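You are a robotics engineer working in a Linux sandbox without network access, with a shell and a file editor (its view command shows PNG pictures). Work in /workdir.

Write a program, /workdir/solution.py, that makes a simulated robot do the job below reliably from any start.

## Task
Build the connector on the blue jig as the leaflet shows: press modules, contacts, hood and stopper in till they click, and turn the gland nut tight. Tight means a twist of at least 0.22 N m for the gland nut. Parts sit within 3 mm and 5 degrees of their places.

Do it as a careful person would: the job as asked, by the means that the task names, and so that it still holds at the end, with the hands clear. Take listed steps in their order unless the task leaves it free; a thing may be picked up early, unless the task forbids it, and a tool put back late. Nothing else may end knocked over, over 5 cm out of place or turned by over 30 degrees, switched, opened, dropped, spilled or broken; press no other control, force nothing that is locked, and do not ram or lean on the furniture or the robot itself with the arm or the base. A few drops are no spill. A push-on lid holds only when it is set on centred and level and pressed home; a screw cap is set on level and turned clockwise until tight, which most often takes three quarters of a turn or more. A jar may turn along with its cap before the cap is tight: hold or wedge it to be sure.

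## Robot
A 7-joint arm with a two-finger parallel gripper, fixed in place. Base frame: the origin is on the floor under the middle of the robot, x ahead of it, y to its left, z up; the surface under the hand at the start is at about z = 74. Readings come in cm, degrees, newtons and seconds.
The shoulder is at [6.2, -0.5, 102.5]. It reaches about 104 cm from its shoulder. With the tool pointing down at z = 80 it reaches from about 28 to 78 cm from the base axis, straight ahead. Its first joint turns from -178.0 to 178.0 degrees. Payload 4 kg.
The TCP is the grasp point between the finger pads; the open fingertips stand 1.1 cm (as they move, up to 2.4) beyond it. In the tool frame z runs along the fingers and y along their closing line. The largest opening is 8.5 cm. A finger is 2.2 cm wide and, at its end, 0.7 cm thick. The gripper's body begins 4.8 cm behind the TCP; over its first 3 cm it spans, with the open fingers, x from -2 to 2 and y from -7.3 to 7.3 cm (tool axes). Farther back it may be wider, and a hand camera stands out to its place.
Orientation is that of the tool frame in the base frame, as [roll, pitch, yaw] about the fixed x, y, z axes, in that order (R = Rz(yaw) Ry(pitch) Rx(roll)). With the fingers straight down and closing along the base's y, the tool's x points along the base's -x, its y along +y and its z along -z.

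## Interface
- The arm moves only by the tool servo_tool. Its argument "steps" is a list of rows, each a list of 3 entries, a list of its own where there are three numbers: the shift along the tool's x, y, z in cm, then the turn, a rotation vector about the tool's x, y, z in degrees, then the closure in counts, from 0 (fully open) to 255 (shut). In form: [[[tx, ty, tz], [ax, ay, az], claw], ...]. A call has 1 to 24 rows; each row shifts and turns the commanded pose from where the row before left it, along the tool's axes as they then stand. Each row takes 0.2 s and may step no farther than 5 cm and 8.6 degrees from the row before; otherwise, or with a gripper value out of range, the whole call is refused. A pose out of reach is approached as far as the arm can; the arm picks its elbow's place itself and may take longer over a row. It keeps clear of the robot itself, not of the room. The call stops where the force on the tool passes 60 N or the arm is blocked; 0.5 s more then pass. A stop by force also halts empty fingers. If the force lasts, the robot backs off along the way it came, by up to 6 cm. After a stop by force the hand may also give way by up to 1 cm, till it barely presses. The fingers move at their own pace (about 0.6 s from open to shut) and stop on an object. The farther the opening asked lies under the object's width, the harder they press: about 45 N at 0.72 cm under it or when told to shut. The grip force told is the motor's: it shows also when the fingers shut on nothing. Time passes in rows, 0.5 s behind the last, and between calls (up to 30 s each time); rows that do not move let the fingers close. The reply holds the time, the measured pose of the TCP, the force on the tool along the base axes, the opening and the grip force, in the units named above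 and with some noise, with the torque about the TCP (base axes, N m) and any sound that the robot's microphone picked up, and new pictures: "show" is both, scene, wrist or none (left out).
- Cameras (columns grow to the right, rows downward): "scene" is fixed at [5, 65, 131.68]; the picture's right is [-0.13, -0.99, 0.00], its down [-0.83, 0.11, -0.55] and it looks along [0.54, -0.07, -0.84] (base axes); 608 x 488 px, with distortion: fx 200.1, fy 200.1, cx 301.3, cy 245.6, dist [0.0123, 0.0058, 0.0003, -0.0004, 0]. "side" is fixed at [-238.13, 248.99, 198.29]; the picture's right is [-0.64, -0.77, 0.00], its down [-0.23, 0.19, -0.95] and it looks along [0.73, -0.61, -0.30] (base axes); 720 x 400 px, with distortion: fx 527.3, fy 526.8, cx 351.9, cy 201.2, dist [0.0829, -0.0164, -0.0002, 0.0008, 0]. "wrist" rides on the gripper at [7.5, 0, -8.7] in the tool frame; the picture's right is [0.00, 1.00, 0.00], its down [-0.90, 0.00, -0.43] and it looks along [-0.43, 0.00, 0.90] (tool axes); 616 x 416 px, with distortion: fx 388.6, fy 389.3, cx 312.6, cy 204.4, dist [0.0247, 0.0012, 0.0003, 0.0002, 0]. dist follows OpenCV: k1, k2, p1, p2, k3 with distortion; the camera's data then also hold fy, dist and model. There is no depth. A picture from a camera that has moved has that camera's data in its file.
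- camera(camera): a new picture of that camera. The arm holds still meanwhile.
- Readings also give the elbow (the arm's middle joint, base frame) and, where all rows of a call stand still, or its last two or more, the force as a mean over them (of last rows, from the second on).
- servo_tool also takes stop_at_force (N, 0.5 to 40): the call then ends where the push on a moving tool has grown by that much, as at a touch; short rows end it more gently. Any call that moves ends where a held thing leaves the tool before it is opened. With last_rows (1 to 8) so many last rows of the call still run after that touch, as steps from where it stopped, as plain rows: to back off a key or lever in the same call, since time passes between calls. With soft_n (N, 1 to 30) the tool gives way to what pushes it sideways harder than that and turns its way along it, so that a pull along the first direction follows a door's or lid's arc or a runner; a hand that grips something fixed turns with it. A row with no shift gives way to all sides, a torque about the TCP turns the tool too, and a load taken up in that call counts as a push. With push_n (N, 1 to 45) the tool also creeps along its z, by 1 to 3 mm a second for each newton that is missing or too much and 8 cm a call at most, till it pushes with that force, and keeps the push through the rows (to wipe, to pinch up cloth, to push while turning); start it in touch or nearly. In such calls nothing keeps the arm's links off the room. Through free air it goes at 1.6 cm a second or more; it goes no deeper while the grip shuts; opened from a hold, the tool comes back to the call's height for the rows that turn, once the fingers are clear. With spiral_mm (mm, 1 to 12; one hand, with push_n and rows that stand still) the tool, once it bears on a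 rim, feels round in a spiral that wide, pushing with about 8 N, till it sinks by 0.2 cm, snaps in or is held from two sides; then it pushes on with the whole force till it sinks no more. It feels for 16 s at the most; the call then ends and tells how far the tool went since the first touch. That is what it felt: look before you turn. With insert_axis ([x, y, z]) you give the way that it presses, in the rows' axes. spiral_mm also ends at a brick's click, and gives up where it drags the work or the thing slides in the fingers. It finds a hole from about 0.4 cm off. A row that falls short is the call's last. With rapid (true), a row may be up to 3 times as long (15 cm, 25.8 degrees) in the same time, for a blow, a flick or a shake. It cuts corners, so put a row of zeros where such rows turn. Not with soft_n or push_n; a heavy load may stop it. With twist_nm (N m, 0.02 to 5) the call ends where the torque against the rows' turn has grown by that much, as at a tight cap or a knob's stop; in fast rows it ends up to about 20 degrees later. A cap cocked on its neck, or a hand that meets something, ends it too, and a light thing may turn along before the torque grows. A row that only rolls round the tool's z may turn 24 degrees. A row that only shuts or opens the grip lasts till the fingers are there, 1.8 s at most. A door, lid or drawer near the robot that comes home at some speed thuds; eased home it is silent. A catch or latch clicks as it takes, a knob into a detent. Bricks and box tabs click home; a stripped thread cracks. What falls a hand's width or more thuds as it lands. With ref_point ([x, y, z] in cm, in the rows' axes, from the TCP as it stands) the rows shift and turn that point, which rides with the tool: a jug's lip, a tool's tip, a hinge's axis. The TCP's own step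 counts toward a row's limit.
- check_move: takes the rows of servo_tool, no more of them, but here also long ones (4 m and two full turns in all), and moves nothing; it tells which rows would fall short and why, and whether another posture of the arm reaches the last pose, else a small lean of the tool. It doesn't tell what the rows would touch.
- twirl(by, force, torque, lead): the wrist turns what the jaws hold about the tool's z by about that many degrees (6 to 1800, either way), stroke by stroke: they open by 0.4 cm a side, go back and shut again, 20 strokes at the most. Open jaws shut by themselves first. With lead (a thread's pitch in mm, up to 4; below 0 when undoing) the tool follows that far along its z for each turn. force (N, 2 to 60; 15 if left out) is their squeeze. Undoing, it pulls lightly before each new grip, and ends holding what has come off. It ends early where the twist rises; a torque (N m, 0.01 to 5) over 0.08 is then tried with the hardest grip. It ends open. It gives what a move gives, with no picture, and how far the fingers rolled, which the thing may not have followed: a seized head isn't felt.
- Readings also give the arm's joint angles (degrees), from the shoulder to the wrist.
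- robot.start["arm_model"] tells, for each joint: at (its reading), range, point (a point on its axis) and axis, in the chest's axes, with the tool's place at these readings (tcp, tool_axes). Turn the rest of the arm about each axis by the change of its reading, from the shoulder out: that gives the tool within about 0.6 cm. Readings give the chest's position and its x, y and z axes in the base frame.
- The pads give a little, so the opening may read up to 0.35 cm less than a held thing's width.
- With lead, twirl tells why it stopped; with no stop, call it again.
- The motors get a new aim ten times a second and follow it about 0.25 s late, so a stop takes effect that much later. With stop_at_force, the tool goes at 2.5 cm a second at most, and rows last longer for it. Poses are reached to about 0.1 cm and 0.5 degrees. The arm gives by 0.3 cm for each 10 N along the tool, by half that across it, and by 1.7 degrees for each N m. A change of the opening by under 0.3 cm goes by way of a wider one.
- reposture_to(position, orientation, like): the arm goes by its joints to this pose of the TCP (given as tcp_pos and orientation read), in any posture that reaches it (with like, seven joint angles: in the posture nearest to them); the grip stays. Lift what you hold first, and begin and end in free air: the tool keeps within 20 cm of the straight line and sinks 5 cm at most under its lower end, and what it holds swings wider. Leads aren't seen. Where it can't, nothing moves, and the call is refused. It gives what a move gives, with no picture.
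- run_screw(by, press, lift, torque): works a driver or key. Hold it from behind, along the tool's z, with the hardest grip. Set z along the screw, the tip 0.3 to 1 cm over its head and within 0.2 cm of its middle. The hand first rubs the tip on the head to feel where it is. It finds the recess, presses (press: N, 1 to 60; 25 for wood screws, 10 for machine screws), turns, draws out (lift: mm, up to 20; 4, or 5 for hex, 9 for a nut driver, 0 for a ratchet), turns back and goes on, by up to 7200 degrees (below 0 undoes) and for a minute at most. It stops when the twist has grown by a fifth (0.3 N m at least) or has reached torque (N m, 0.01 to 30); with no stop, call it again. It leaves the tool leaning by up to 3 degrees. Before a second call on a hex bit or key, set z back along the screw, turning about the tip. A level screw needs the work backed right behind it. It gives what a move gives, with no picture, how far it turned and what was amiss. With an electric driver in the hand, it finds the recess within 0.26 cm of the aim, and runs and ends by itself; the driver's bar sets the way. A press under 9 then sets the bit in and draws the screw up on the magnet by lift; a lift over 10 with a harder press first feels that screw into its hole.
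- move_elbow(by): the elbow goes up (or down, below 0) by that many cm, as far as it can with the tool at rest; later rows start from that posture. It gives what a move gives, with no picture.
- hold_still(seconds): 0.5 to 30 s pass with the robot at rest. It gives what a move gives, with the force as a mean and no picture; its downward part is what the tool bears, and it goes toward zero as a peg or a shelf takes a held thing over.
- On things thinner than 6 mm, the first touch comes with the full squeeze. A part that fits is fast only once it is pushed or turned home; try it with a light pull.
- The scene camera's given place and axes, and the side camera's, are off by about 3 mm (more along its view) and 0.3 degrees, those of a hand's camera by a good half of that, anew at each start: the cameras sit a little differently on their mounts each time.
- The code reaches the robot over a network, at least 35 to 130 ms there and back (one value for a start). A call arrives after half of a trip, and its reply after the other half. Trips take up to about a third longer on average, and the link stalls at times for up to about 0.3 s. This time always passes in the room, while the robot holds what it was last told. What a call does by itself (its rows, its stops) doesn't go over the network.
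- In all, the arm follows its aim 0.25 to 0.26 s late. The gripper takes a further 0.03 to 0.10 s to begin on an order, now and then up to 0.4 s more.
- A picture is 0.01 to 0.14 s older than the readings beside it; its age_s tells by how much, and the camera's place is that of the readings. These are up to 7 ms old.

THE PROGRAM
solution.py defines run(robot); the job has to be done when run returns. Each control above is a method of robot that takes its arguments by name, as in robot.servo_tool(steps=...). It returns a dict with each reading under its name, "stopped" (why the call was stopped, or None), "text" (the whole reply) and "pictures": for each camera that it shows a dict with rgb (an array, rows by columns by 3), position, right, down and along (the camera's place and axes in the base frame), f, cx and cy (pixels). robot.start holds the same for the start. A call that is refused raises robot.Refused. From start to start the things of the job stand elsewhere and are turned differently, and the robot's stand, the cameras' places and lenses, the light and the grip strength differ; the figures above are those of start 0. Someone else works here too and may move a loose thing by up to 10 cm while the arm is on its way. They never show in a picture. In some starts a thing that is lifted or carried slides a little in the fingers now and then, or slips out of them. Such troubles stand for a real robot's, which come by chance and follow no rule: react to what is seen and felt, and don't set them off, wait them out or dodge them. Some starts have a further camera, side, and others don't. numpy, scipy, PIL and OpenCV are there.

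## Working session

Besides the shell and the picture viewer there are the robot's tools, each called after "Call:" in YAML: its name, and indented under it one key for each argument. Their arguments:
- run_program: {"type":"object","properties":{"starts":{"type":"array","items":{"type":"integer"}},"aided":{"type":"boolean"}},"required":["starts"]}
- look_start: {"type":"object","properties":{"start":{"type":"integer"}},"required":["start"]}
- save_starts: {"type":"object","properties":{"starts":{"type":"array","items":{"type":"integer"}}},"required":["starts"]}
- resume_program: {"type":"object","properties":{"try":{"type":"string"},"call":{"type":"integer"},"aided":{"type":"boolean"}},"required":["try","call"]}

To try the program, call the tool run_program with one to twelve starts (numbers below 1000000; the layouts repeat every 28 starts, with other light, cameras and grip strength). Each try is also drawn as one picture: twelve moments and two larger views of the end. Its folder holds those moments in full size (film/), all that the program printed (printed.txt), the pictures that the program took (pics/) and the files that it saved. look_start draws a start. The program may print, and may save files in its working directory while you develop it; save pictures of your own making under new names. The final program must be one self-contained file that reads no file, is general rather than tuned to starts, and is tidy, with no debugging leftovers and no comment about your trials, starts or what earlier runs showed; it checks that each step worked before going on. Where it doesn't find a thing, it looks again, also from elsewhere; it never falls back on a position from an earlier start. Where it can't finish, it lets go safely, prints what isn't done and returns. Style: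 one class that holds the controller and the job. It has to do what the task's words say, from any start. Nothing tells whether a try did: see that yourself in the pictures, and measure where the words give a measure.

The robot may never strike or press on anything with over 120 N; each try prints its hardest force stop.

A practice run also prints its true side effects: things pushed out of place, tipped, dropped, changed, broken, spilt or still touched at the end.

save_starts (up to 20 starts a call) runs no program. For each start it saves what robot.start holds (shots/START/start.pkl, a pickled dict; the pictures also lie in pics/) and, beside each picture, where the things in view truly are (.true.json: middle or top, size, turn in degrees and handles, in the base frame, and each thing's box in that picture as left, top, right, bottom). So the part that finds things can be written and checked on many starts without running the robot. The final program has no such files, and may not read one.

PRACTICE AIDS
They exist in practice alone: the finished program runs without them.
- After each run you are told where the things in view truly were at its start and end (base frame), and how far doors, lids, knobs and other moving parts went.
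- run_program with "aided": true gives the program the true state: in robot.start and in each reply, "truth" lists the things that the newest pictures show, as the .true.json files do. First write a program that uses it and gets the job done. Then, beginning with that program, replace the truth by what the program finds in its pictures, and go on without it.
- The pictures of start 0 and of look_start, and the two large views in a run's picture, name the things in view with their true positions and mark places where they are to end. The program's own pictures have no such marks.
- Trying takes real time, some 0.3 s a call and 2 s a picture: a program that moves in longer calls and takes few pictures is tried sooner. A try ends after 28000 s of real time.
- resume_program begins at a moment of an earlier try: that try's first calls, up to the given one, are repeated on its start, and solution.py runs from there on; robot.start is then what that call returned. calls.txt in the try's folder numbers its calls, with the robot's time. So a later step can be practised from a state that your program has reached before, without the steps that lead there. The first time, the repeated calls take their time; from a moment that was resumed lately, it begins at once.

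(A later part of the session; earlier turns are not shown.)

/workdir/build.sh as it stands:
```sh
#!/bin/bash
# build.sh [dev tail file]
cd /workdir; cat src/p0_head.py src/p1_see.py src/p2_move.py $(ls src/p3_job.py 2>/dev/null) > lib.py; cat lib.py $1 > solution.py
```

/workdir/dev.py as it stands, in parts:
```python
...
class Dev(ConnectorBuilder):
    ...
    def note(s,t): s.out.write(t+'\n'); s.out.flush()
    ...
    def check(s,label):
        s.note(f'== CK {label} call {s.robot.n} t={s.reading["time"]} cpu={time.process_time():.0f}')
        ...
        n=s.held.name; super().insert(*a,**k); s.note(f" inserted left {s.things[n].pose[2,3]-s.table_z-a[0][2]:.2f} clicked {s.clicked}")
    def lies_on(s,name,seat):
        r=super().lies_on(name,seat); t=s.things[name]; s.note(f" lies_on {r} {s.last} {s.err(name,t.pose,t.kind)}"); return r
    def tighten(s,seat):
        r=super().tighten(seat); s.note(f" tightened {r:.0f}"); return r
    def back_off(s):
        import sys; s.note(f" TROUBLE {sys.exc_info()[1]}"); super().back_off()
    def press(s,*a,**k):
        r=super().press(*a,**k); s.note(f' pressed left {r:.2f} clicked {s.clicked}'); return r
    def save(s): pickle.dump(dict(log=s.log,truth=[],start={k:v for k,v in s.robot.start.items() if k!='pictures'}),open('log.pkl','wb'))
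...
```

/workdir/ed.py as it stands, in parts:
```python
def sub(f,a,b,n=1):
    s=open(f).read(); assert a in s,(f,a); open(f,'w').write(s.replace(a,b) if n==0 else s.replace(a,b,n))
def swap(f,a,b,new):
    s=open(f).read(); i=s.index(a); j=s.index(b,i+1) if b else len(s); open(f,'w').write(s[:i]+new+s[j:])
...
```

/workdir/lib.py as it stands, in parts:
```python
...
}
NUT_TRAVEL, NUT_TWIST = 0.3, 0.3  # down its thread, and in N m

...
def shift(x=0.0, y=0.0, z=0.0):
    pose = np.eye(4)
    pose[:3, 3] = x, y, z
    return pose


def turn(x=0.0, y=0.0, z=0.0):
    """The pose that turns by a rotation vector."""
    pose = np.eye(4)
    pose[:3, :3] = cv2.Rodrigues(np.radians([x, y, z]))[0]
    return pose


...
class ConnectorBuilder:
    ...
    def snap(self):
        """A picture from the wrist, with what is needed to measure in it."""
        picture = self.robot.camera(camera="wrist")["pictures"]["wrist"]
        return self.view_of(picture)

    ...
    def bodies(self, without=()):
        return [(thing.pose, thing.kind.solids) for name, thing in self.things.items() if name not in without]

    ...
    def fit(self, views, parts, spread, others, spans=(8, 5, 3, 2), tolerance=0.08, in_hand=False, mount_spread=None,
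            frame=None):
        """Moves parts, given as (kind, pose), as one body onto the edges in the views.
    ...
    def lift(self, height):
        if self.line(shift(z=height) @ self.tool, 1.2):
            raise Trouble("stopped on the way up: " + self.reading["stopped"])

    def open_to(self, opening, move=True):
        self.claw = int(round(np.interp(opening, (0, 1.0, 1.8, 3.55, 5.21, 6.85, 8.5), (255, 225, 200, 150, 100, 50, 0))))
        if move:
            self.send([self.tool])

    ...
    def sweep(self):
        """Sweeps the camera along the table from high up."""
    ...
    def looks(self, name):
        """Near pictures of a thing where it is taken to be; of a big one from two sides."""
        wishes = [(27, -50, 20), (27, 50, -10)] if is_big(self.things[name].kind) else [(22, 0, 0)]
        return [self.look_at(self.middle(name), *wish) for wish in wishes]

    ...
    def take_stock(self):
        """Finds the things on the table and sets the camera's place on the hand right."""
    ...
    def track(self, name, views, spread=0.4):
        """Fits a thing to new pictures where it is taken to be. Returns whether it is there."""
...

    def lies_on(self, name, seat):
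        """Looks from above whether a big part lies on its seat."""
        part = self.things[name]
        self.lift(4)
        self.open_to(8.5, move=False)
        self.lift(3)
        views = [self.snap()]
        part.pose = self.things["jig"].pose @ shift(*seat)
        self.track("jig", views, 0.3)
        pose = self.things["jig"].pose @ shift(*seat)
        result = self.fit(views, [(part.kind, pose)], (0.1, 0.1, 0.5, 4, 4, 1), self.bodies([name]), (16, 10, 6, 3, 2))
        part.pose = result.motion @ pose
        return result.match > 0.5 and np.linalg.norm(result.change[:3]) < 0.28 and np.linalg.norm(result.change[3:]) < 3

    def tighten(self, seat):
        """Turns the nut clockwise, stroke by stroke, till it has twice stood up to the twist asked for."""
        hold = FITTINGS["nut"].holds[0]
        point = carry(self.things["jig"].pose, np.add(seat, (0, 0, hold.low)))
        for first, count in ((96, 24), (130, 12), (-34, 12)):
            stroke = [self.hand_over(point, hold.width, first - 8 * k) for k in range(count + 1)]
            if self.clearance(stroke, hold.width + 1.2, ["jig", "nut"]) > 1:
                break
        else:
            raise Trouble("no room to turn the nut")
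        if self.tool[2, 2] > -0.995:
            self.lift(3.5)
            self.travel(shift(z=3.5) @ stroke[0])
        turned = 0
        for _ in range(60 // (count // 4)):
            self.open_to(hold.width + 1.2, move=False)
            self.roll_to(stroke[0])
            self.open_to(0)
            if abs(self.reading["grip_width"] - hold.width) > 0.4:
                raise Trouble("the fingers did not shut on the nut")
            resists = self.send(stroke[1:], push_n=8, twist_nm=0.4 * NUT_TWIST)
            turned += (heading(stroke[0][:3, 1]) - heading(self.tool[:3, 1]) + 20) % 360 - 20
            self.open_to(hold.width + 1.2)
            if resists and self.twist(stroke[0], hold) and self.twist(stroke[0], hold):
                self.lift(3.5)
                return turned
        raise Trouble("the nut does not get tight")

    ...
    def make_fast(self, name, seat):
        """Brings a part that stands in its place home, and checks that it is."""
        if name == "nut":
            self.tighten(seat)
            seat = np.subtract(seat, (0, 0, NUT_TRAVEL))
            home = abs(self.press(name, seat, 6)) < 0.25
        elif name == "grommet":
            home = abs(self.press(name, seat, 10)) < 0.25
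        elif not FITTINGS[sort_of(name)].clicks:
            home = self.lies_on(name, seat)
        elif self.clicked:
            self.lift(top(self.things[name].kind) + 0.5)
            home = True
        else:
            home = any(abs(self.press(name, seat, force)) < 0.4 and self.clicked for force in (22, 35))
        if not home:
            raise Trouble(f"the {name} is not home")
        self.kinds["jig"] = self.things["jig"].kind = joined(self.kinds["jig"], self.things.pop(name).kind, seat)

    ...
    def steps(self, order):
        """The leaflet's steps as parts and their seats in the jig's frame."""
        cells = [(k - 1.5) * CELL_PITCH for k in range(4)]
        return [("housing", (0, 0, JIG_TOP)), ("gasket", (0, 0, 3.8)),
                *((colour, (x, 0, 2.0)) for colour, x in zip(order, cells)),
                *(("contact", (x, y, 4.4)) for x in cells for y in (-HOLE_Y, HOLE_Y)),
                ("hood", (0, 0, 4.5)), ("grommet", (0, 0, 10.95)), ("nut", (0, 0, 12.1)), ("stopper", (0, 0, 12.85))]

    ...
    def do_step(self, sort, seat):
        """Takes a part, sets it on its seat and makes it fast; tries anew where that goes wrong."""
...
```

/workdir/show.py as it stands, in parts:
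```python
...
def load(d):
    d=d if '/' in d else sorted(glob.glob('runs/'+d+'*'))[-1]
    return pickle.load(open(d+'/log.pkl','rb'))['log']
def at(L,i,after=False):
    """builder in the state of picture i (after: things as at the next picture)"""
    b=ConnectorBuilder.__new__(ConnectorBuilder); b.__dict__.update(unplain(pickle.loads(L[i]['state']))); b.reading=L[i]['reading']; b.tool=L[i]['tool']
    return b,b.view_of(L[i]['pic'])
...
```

```bash
cd /workdir && cat dev_n.py; ls runs/025*; grep -v ' pic ' runs/025_start0/trace.txt | tail -75 | cut -c1-200
```

```text
def run(robot):
    d=Dev(robot); own=abs(robot.start['tcp_pos'][0]-48.15)<.02
    try:
        d.take_stock(); S=d.steps()
        for s in S[:2]+S[-2:]: d.tag=s[0]; d.do_step(*s)
        seat=(0,0,11.6); d.tag='nut'
        d.pick('nut',seat); setting=d.bring(seat); goal=d.seated(seat,setting.yaw)
        axis=shift(*(d.things['jig'].pose@shift(*seat))[:3,3])
        d.sink(goal,(3.0,2.4),d.held.grip[:3,3]); d.lower(3,5,.15)
        foot=lambda:(d.tool@d.held.grip)[2,3]-74
        print('touch foot',foot(),d.reading['joint angles'][6],d.reading['grip_width'])
        if own:
          for stroke in range(6):
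            for part in range(4):
                t=d.tool; r=d.send([axis@turn(z=-5*(k+1))@inverse(axis)@t for k in range(8)],push_n=6,twist_nm=.25)
                print(stroke,d.reading['joint angles'][6],'%.2f'%foot(),d.reading['force'],d.reading['wrist_torque'][2],d.reading.get('heard') or '',(r or '')[:150])
                if r or abs(d.reading['joint angles'][6])>115: break
            if r: break
            d.open_to(5); t=d.tool; d.send([axis@turn(z=8*(k+1))@inverse(axis)@t for k in range(20)]); d.open_to(0)
        else:
            for k in range(3):
                d.take(d.robot.twirl(by=720,force=30,torque=.3,lead=1.5)); print('%.2f'%foot(),d.reading['text'][:900])
                if d.reading['stopped']: break
        print(d.reading['text'][:700]); z=foot(); d.let_go(); d.lift(4)
        d.kinds["jig"] = d.things["jig"].kind = joined(d.kinds["jig"], KINDS['nut'], (0,0,z)); d.looks('jig')
        d.tag='stopper'; d.fit_part('stopper',(0,0,z+2.6-1.55)); d.looks('jig')
    except Exception: traceback.print_exc(limit=-3)
    finally: d.save()
runs/025_start0:
calls.txt
film
film.png
log.pkl
pics
printed.txt
solution.py
trace.txt

runs/025_start9:
calls.txt
film
film.png
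log.pkl
pics
printed.txt
solution.py
trace.txt
  #152 servo 1  p[26.93, 32.8, 90.5] f[0.1, -1.2, -0.2] tq0.0 w3.5 j3 -2.0 j7 -1.2   
  #153 servo 21 {'stop_at_force': 5} p[26.87, 32.9, 88.77] f[1.7, 1.8, 1.2] tq0.0 w3.5 j3 -0.2 j7 -0.6 stopped in row 16: TOUCH  
  #154 servo 8 {'push_n': 6, 'twist_nm': 0.25} p[26.9, 32.9, 88.75] f[3.0, 2.0, 4.0] tq0.06 w3.5 j3 8.8 j7 -33.9   
  #155 servo 8 {'push_n': 6, 'twist_nm': 0.25} p[26.88, 32.91, 88.73] f[2.5, -0.8, 7.1] tq0.03 w3.5 j3 18.2 j7 -68.8   
  #156 servo 8 {'push_n': 6, 'twist_nm': 0.25} p[26.87, 32.93, 88.72] f[4.2, -3.1, 5.6] tq0.04 w3.5 j3 28.2 j7 -103.7   
  #157 servo 8 {'push_n': 6, 'twist_nm': 0.25} p[26.87, 32.95, 88.71] f[3.4, -2.8, 5.8] tq0.05 w3.5 j3 38.7 j7 -138.8   
  #158 servo 1  p[26.88, 32.93, 88.7] f[1.4, -0.6, -0.4] tq0.0 w4.94 j3 38.7 j7 -138.6   
  #159 servo 20  p[26.85, 33.22, 88.45] f[0.8, -0.5, 0.6] tq0.01 w4.94 j3 -3.0 j7 -2.8   
  #160 servo 1  p[27.0, 33.14, 88.49] f[1.7, -1.7, 0.8] tq-0.01 w3.44 j3 -3.0 j7 -2.7   
  #161 servo 8 {'push_n': 6, 'twist_nm': 0.25} p[27.14, 33.0, 88.46] f[0.7, -3.7, 4.9] tq0.07 w3.44 j3 6.1 j7 -35.3   
  #162 servo 8 {'push_n': 6, 'twist_nm': 0.25} p[27.14, 32.87, 88.42] f[0.8, -3.2, 4.9] tq0.01 w3.44 j3 15.8 j7 -69.6   
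  #163 servo 8 {'push_n': 6, 'twist_nm': 0.25} p[27.04, 32.75, 88.44] f[1.1, -4.9, 6.8] tq0.04 w3.44 j3 25.7 j7 -104.1   
  #164 servo 8 {'push_n': 6, 'twist_nm': 0.25} p[26.87, 32.73, 88.39] f[-0.3, -3.5, 8.1] tq0.04 w3.44 j3 36.4 j7 -139.4   
  #165 servo 1  p[26.85, 32.73, 88.4] f[0.3, -0.3, 0.1] tq0.0 w5.0 j3 36.4 j7 -139.6   
  #166 servo 20  p[27.2, 33.35, 88.05] f[0.4, -0.7, 0.6] tq-0.01 w5.0 j3 -7.0 j7 -3.4   
  #167 servo 1  p[27.2, 33.33, 88.07] f[0.2, -0.6, -0.3] tq-0.01 w3.45 j3 -7.0 j7 -3.4   
  #168 servo 8 {'push_n': 6, 'twist_nm': 0.25} p[27.38, 33.07, 88.05] f[-0.6, -1.4, 4.2] tq0.06 w3.45 j3 2.8 j7 -36.8   
  #169 servo 8 {'push_n': 6, 'twist_nm': 0.25} p[27.34, 32.76, 88.03] f[-1.6, -1.5, 5.9] tq0.03 w3.45 j3 12.8 j7 -70.9   
  #170 servo 8 {'push_n': 6, 'twist_nm': 0.25} p[27.11, 32.53, 88.02] f[0.8, -2.7, 4.8] tq0.01 w3.45 j3 23.2 j7 -106.1   
  #171 servo 8 {'push_n': 6, 'twist_nm': 0.25} p[26.8, 32.49, 88.0] f[-0.2, -3.8, 3.6] tq0.0 w3.45 j3 33.9 j7 -141.0   
  #172 servo 1  p[26.81, 32.49, 88.01] f[0.2, -0.5, 0.8] tq0.03 w5.06 j3 33.9 j7 -140.9   
  #173 servo 20  p[27.21, 33.56, 87.71] f[-0.1, 0.4, -0.6] tq-0.02 w5.06 j3 -9.6 j7 -5.6   
  #174 servo 1  p[27.26, 33.51, 87.74] f[2.7, -1.2, 0.2] tq-0.03 w3.47 j3 -9.5 j7 -5.7   
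  #175 servo 8 {'push_n': 6, 'twist_nm': 0.25} p[27.57, 33.12, 87.71] f[1.9, -2.6, 6.7] tq0.05 w3.47 j3 0.3 j7 -37.9   
  #176 servo 8 {'push_n': 6, 'twist_nm': 0.25} p[27.54, 32.67, 87.69] f[1.1, -4.7, 6.8] tq0.05 w3.47 j3 10.3 j7 -71.2   
  #177 servo 8 {'push_n': 6, 'twist_nm': 0.25} p[27.23, 32.32, 87.68] f[2.9, -4.1, 5.3] tq0.01 w3.47 j3 20.7 j7 -106.0   
  #178 servo 8 {'push_n': 6, 'twist_nm': 0.25} p[26.75, 32.28, 87.68] f[2.5, -6.3, 5.2] tq0.01 w3.47 j3 31.7 j7 -141.5   
  #179 servo 1  p[26.75, 32.28, 87.68] f[-1.0, 0.0, 0.1] tq-0.01 w4.91 j3 31.6 j7 -141.4   
  #180 servo 20  p[27.24, 33.68, 87.44] f[0.2, 0.0, -0.3] tq0.02 w4.91 j3 -11.7 j7 -6.8   
  #181 servo 1  p[27.29, 33.68, 87.45] f[2.7, -0.1, 0.7] tq-0.03 w3.4 j3 -11.6 j7 -6.9   
  #182 servo 8 {'push_n': 6, 'twist_nm': 0.25} p[27.75, 33.21, 87.38] f[1.7, -3.9, 7.6] tq0.07 w3.4 j3 -1.8 j7 -38.3   
  #183 servo 8 {'push_n': 6, 'twist_nm': 0.25} p[27.75, 32.61, 87.38] f[2.7, -4.9, 4.8] tq0.03 w3.4 j3 8.5 j7 -71.5   
  #184 servo 8 {'push_n': 6, 'twist_nm': 0.25} p[27.3, 32.19, 87.37] f[1.8, -5.1, 6.7] tq0.03 w3.4 j3 19.2 j7 -106.5   
  #185 servo 8 {'push_n': 6, 'twist_nm': 0.25} p[26.7, 32.11, 87.35] f[-0.4, -5.2, 5.3] tq0.05 w3.4 j3 30.5 j7 -142.5   
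  #186 servo 1  p[26.7, 32.11, 87.35] f[1.1, 0.5, -0.7] tq-0.01 w4.94 j3 30.5 j7 -142.4   
  #187 servo 20  p[27.45, 33.93, 87.13] f[0.6, -0.3, -0.7] tq0.02 w4.94 j3 -13.6 j7 -6.9   
  #188 servo 1  p[27.57, 33.86, 87.3] f[1.0, -1.2, 2.8] tq0.01 w3.43 j3 -13.4 j7 -7.0   
  #189 servo 8 {'push_n': 6, 'twist_nm': 0.25} p[27.88, 33.54, 87.28] f[-0.2, 0.4, 2.1] tq-0.04 w3.43 j3 -7.2 j7 -26.5 stopped in row 6: the torque grew by the amount asked  
  #190 servo 1  p[27.87, 33.53, 87.27] f[0.0, 1.0, 0.6] tq0.0 w4.03 j3 -7.2 j7 -26.5   
  #191 servo 4  p[27.87, 33.54, 91.36] f[-1.1, -0.1, 0.1] tq-0.02 w4.03 j3 -7.7 j7 -26.1   
  #192 servo 16  p[21.24, 30.93, 90.74] f[0.3, 0.5, -0.3] tq-0.02 w4.03 j3 -0.3 j7 -127.2   
  #194 servo 24  p[30.1, 31.3, 94.57] f[0.9, 0.9, -0.8] tq0.0 w4.03 j3 -22.7 j7 72.8   
  #195 servo 4  p[30.51, 31.45, 91.42] f[0.6, -0.7, 0.2] tq0.01 w4.03 j3 -23.2 j7 76.7   
  #197 servo 24  p[3.63, 67.07, 87.67] f[-0.7, -0.3, 0.1] tq0.0 w4.03 j3 -7.0 j7 -5.9   
 find stopper True 0.93 [ 3.85 70.99 75.29]
 plan stopper Hold(width=1.8, low=1.0, yaws=range(0, 360, 15)) yaw 60 lean 0 cost 0.67
  #199 servo 6  p[3.75, 70.91, 81.49] f[-0.1, 0.1, 0.2] tq0.0 w3.15 j3 -9.8 j7 11.2   
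 track stopper True m0.96 s0.65 [-0.    0.02  0.    0.    0.    0.  ] [ 3.84 70.99 75.29]
  #201 servo 2  p[3.9, 71.11, 80.06] f[0.6, 0.3, -0.1] tq0.01 w3.15 j3 -9.5 j7 11.4   
  #202 servo 1  p[3.93, 70.95, 79.55] f[-0.4, -0.2, -0.2] tq-0.02 w3.15 j3 -9.5 j7 11.0   
  #203 servo 1  p[3.9, 70.96, 79.53] f[0.2, 0.0, 0.4] tq0.0 w3.15 j3 -9.5 j7 11.0   
  #204 servo 7 {'stop_at_force': 6} p[3.8, 70.93, 77.13] f[-0.1, -0.5, -0.3] tq0.05 w3.15 j3 -9.4 j7 10.7   
  #205 servo 1  p[3.75, 70.94, 77.42] f[0.1, -0.3, 0.0] tq-0.03 w3.15 j3 -9.4 j7 11.0   
  #206 servo 1  p[3.9, 71.04, 77.44] f[0.9, 0.0, 0.1] tq-0.02 w3.15 j3 -9.4 j7 11.1   
  #207 servo 1  p[3.9, 71.04, 77.42] f[-0.3, -0.2, 0.1] tq-0.02 w1.79 j3 -9.4 j7 11.1   
  #208 servo 3  p[3.98, 71.04, 80.71] f[0.8, -0.1, 0.1] tq0.0 w1.79 j3 -9.5 j7 11.4   
  #209 servo 19  p[26.9, 32.85, 92.88] f[0.3, -0.6, 0.6] tq-0.02 w1.79 j3 -1.3 j7 -1.1   
 hold 1.00 (0, array([-0.  ,  0.03, -0.04])) [26.91 32.82 90.83]
 track jig True m0.81 s0.41 [-0.01  0.03  0.    0.    0.   -0.06] [26.94 32.94 75.39] err [ 0.04 -0.06 -0.01] yaw 0.0 tilt 0.0/0
  #211 servo 2  p[26.87, 33.05, 91.56] f[0.7, -0.1, 0.1] tq0.0 w1.79 j3 -1.5 j7 -0.8   
  #212 servo 1  p[26.92, 32.99, 90.91] f[-0.5, -0.8, 0.3] tq-0.03 w1.79 j3 -1.4 j7 -1.2   
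  #213 servo 6 {'stop_at_force': 16} p[26.91, 32.94, 90.77] f[-0.1, -0.3, 0.4] tq0.01 w1.79 j3 -1.6 j7 -1.1 stopped in row 6: TOUCH  
  #214 servo 8 {'push_n': 16, 'insert_axis': [-0.02, -0.0, 1.0], 'spiral_mm': 4} p[27.06, 32.78, 90.74] f[-4.2, 1.7, 10.3] tq0.01 w1.79 j3 -2.6 j7 -0.8   [0.15, -0.19, 0.0]
  #215 servo 1  p[27.06, 32.78, 90.75] f[0.2, 0.1, 0.1] tq-0.01 w2.51 j3 -2.6 j7 -0.7   
  #216 servo 3  p[27.09, 32.62, 92.81] f[-0.9, -0.3, 0.3] tq-0.03 w2.51 j3 -2.6 j7 -1.1   
 inserted left 1.58 clicked False
  #217 servo 1  p[27.11, 32.58, 93.58] f[0.2, 0.8, -0.2] tq-0.01 w0.0 j3 -2.7 j7 -1.1   
  #218 servo 1  p[26.94, 33.06, 93.79] f[-0.1, -0.4, -1.7] tq0.04 w0.0 j3 -2.8 j7 -1.8   
  #219 servo 1  p[26.97, 32.98, 93.1] f[-0.8, -0.1, -0.5] tq0.02 w0.0 j3 -2.9 j7 -1.1   
  #220 servo 22 {'stop_at_force': 22} p[26.95, 32.89, 91.81] f[0.4, -0.5, 1.7] tq0.03 w0.0 j3 -3.1 j7 -1.2 stopped in row 18: TOUCH snap 
  #221 servo 3  p[26.94, 32.98, 94.29] f[-0.2, -0.4, 0.2] tq0.0 w0.0 j3 -3.3 j7 -1.2   
 pressed left 1.03 clicked True
  #222 servo 13  p[21.25, 30.73, 90.71] f[0.6, 0.4, -0.1] tq-0.01 w0.0 j3 2.3 j7 -127.1   
  #224 servo 24  p[30.02, 31.32, 94.31] f[-0.5, 0.4, 0.7] tq0.04 w0.0 j3 -20.4 j7 74.2   
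  #225 servo 4  p[30.36, 31.49, 91.39] f[0.5, -0.3, 0.0] tq0.04 w0.0 j3 -21.1 j7 77.8   
```

```bash
cd /workdir && tail -8 runs/026_start0/trace.txt | cut -c1-200; ls runs/026_start0/.link | wc -l; ls -t --full-time runs/026_start0/.link | head -5; ls -t --full-time runs/026_start0/pics | head -8; wc -l runs/026_start0/trace.txt; ps aux | grep -c solution; ps aux --sort=-%mem | head -5
```

```text
 hold 0.97 (0, array([-0.04,  0.05, -0.06])) [27.06 32.99 91.6 ]
 track jig False m0.29 s0.20 [ 0.13  0.12  0.    0.    0.   -1.28] [26.99 32.89 75.39] err [-0.01 -0.01 -0.01] yaw 0.1 tilt 0.0/0
  #388 servo 6  p[32.99, 29.08, 104.98] f[0.6, -1.0, -9.5] tq0.0 w3.49 j3 -32.3 j7 1.5   
 pic 61 nut measure_assembly<bring
 track jig False m0.18 s0.24 [-0.01  0.11  0.    0.    0.   -0.48] [26.99 32.89 75.39] err [-0.01 -0.01 -0.01] yaw 0.1 tilt 0.0/0
  #390 servo 4  p[36.24, 26.93, 99.05] f[-0.3, 0.1, -9.4] tq-0.01 w3.49 j3 -30.4 j7 5.7   
 pic 62 nut measure_assembly<bring
 track jig False m0.09 s0.23 [-0.1  -0.22  0.    0.    0.    3.88] [26.99 32.89 75.39] err [-0.01 -0.01 -0.01] yaw 0.1 tilt 0.0/0
786
total 3140
-rw-r--r-- 1 agent agent 1096 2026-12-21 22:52:29.574783285 +0000 call392
-rw-r--r-- 1 agent agent   62 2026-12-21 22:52:25.843861729 +0000 call391
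-rw-r--r-- 1 agent agent  302 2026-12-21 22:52:19.306739085 +0000 call390
-rw-r--r-- 1 agent agent   62 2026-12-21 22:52:13.450782729 +0000 call389
total 19652
-rw-r--r-- 1 agent agent    271 1970-01-01 00:00:00.000000000 +0000 000_scene.json
-rw-r--r-- 1 agent agent 390685 1970-01-01 00:00:00.000000000 +0000 000_scene.png
-rw-r--r-- 1 agent agent    278 1970-01-01 00:00:00.000000000 +0000 000_side.json
-rw-r--r-- 1 agent agent 351646 1970-01-01 00:00:00.000000000 +0000 000_side.png
-rw-r--r-- 1 agent agent    271 1970-01-01 00:00:00.000000000 +0000 000_wrist.json
-rw-r--r-- 1 agent agent 335562 1970-01-01 00:00:00.000000000 +0000 000_wrist.png
-rw-r--r-- 1 agent agent    277 1970-01-01 00:00:00.000000000 +0000 004_wrist.json
536 runs/026_start0/trace.txt
1
USER       PID %CPU %MEM    VSZ   RSS TTY      STAT START   TIME COMMAND
root         1  0.3  0.3  67360 13188 ?        S<Ll 18:10   1:07 /process_api --firecracker-init --addr 0.0.0.0:2024 --max-ws-buffer-size 32768 --block-local-connections --log-vsock-port 5002 --control-vsock-port 5001 --listen-vsock-port 2024 --tcp-readiness-only --auth-required
agent      446  0.0  0.1   6048  5060 ?        Ss   18:10   0:00 bash /dev/fd/3
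agent     4903  0.0  0.1   7112  4188 ?        R    23:01   0:00 ps aux --sort=-%mem
```

```bash
cd /workdir && cat ed.py && cat > t17.py <<'E'
from show import *
for d,i in (('runs/026_start1',15),('runs/026_start4',15),('runs/026_start7',15)):
    L=load(d); b,v=at(L,i); b.track('jig',[v],.3); part=b.things['housing']
    for name,off in (('true',shift()),('hyp-1.4',shift(z=-1.4)),('hyp-.7 tilt',shift(z=-.7)@turn(y=5)),('side',shift(y=.4)),('end',shift(x=.5))):
        pose=b.things['jig'].pose@shift(0,0,1.4)@off
        r=b.fit([v],[(part.kind,pose)],(.1,.1,.3,1,1,.5),b.bodies(['housing']),(4,3,2))
        print(d,name,round(r.match,2),r.change.round(2))
E
python t17.py
```

```text
def sub(f,a,b,n=1):
    s=open(f).read(); assert a in s,(f,a); open(f,'w').write(s.replace(a,b) if n==0 else s.replace(a,b,n))
def swap(f,a,b,new):
    s=open(f).read(); i=s.index(a); j=s.index(b,i+1) if b else len(s); open(f,'w').write(s[:i]+new+s[j:])
H,S,M,J=['src/'+x for x in ('p0_head.py','p1_see.py','p2_move.py','p3_job.py')]
runs/026_start1 true 0.97 [ 0.05  0.02  0.17  0.15  0.27 -0.11]
runs/026_start1 hyp-1.4 0.67 [-0.08  0.02 -0.83  0.79 -0.49 -0.18]
runs/026_start1 hyp-.7 tilt 0.91 [-0.03  0.01  0.76 -0.04 -2.9  -0.13]
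runs/026_start1 side 0.51 [ 0.02 -0.08  0.15  0.04  0.61 -0.18]
runs/026_start1 end 0.87 [ 0.07  0.01  0.11  0.13  1.02 -0.09]
runs/026_start4 true 0.97 [ 0.08 -0.04  0.19 -0.61 -0.1   0.01]
runs/026_start4 hyp-1.4 0.71 [-0.09  0.   -0.8  -0.01 -0.58 -0.02]
runs/026_start4 hyp-.7 tilt 0.84 [-0.   -0.02  0.65 -0.03 -2.43  0.  ]
runs/026_start4 side 0.39 [0.07 0.02 0.2  0.6  0.02 0.04]
runs/026_start4 end 0.77 [-0.05 -0.02  0.1  -0.15 -0.81 -0.01]
runs/026_start7 true 0.94 [ 0.02 -0.08  0.28 -1.53  0.09 -0.07]
runs/026_start7 hyp-1.4 0.78 [ 0.02  0.13  0.43  0.57  0.27 -0.12]
runs/026_start7 hyp-.7 tilt 0.59 [-0.08  0.08  0.19  0.58 -0.01  0.74]
runs/026_start7 side 0.62 [-0.01 -0.13 -0.01  0.77  0.15 -0.05]
runs/026_start7 end 0.82 [ 0.11 -0.08  0.25 -1.43 -0.68 -0.05]
```

```bash
cd /workdir && cat > e2.py <<'E'
exec(open('ed.py').read())
swap(J,"    def lies_on(","    def tighten(",'''    def lies_on(self, name, seat):
        """Looks from above whether a big part lies on its seat."""
        self.lift(4)
        self.open_to(8.5, move=False)
        self.lift(3)
        views = [self.snap()]
        self.track("jig", views, 0.3)
        result = self.fit(views, [(self.things[name].kind, self.things["jig"].pose @ shift(*seat))],
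                          (0.1, 0.1, 0.3, 1, 1, 0.5), self.bodies([name]), (4, 3, 2))
        return result.match > 0.7 and np.all(np.abs(result.change) < (0.25, 0.25, 0.55, 2.5, 2.2, 2))

''')
sub(H,"NUT_TRAVEL, NUT_TWIST = 0.3, 0.3","NUT_TRAVEL, NUT_TWIST = 0.6, 0.3")
sub(J,"(0, 0, 12.85))]","(0, 0, 12.55))]")
sub(J,"home = abs(self.press(name, seat, 6)) < 0.25","home = abs(self.press(name, seat, 6)) < 0.4")
sub(J,"for _ in range(60 // (count // 4)):","for _ in range(300 // count):")
E
python e2.py; cat > dev_a.py <<'E'
def run(robot):
    d=Dev(robot)
    try:
        d.to_do=d.steps(d.take_stock())
        while d.to_do:
            d.check(len(d.to_do)); d.tag=d.to_do[0][0]
            d.do_step(*d.to_do[0]); d.to_do.pop(0)
        d.check(0); d.looks('jig'); print('done')
    except Exception:
        traceback.print_exc(limit=-1); d.tag='after'
        try: d.back_off0(); d.sweep()
        except Exception: pass
    finally: d.save()
E
python - <<'E'
exec(open('ed.py').read())
sub('dev.py','''        import sys; s.note(f" TROUBLE {sys.exc_info()[1]}"); super().back_off()
''','''        import sys; t=str(sys.exc_info()[1]); s.note(f" TROUBLE {t}")
        if 'not home' in t: raise RuntimeError(t)
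        super().back_off()
    def back_off0(s): super().back_off()
''')
E
./build.sh "dev.py dev_a.py" && python -c "import solution"
```

```text
(no output)
```

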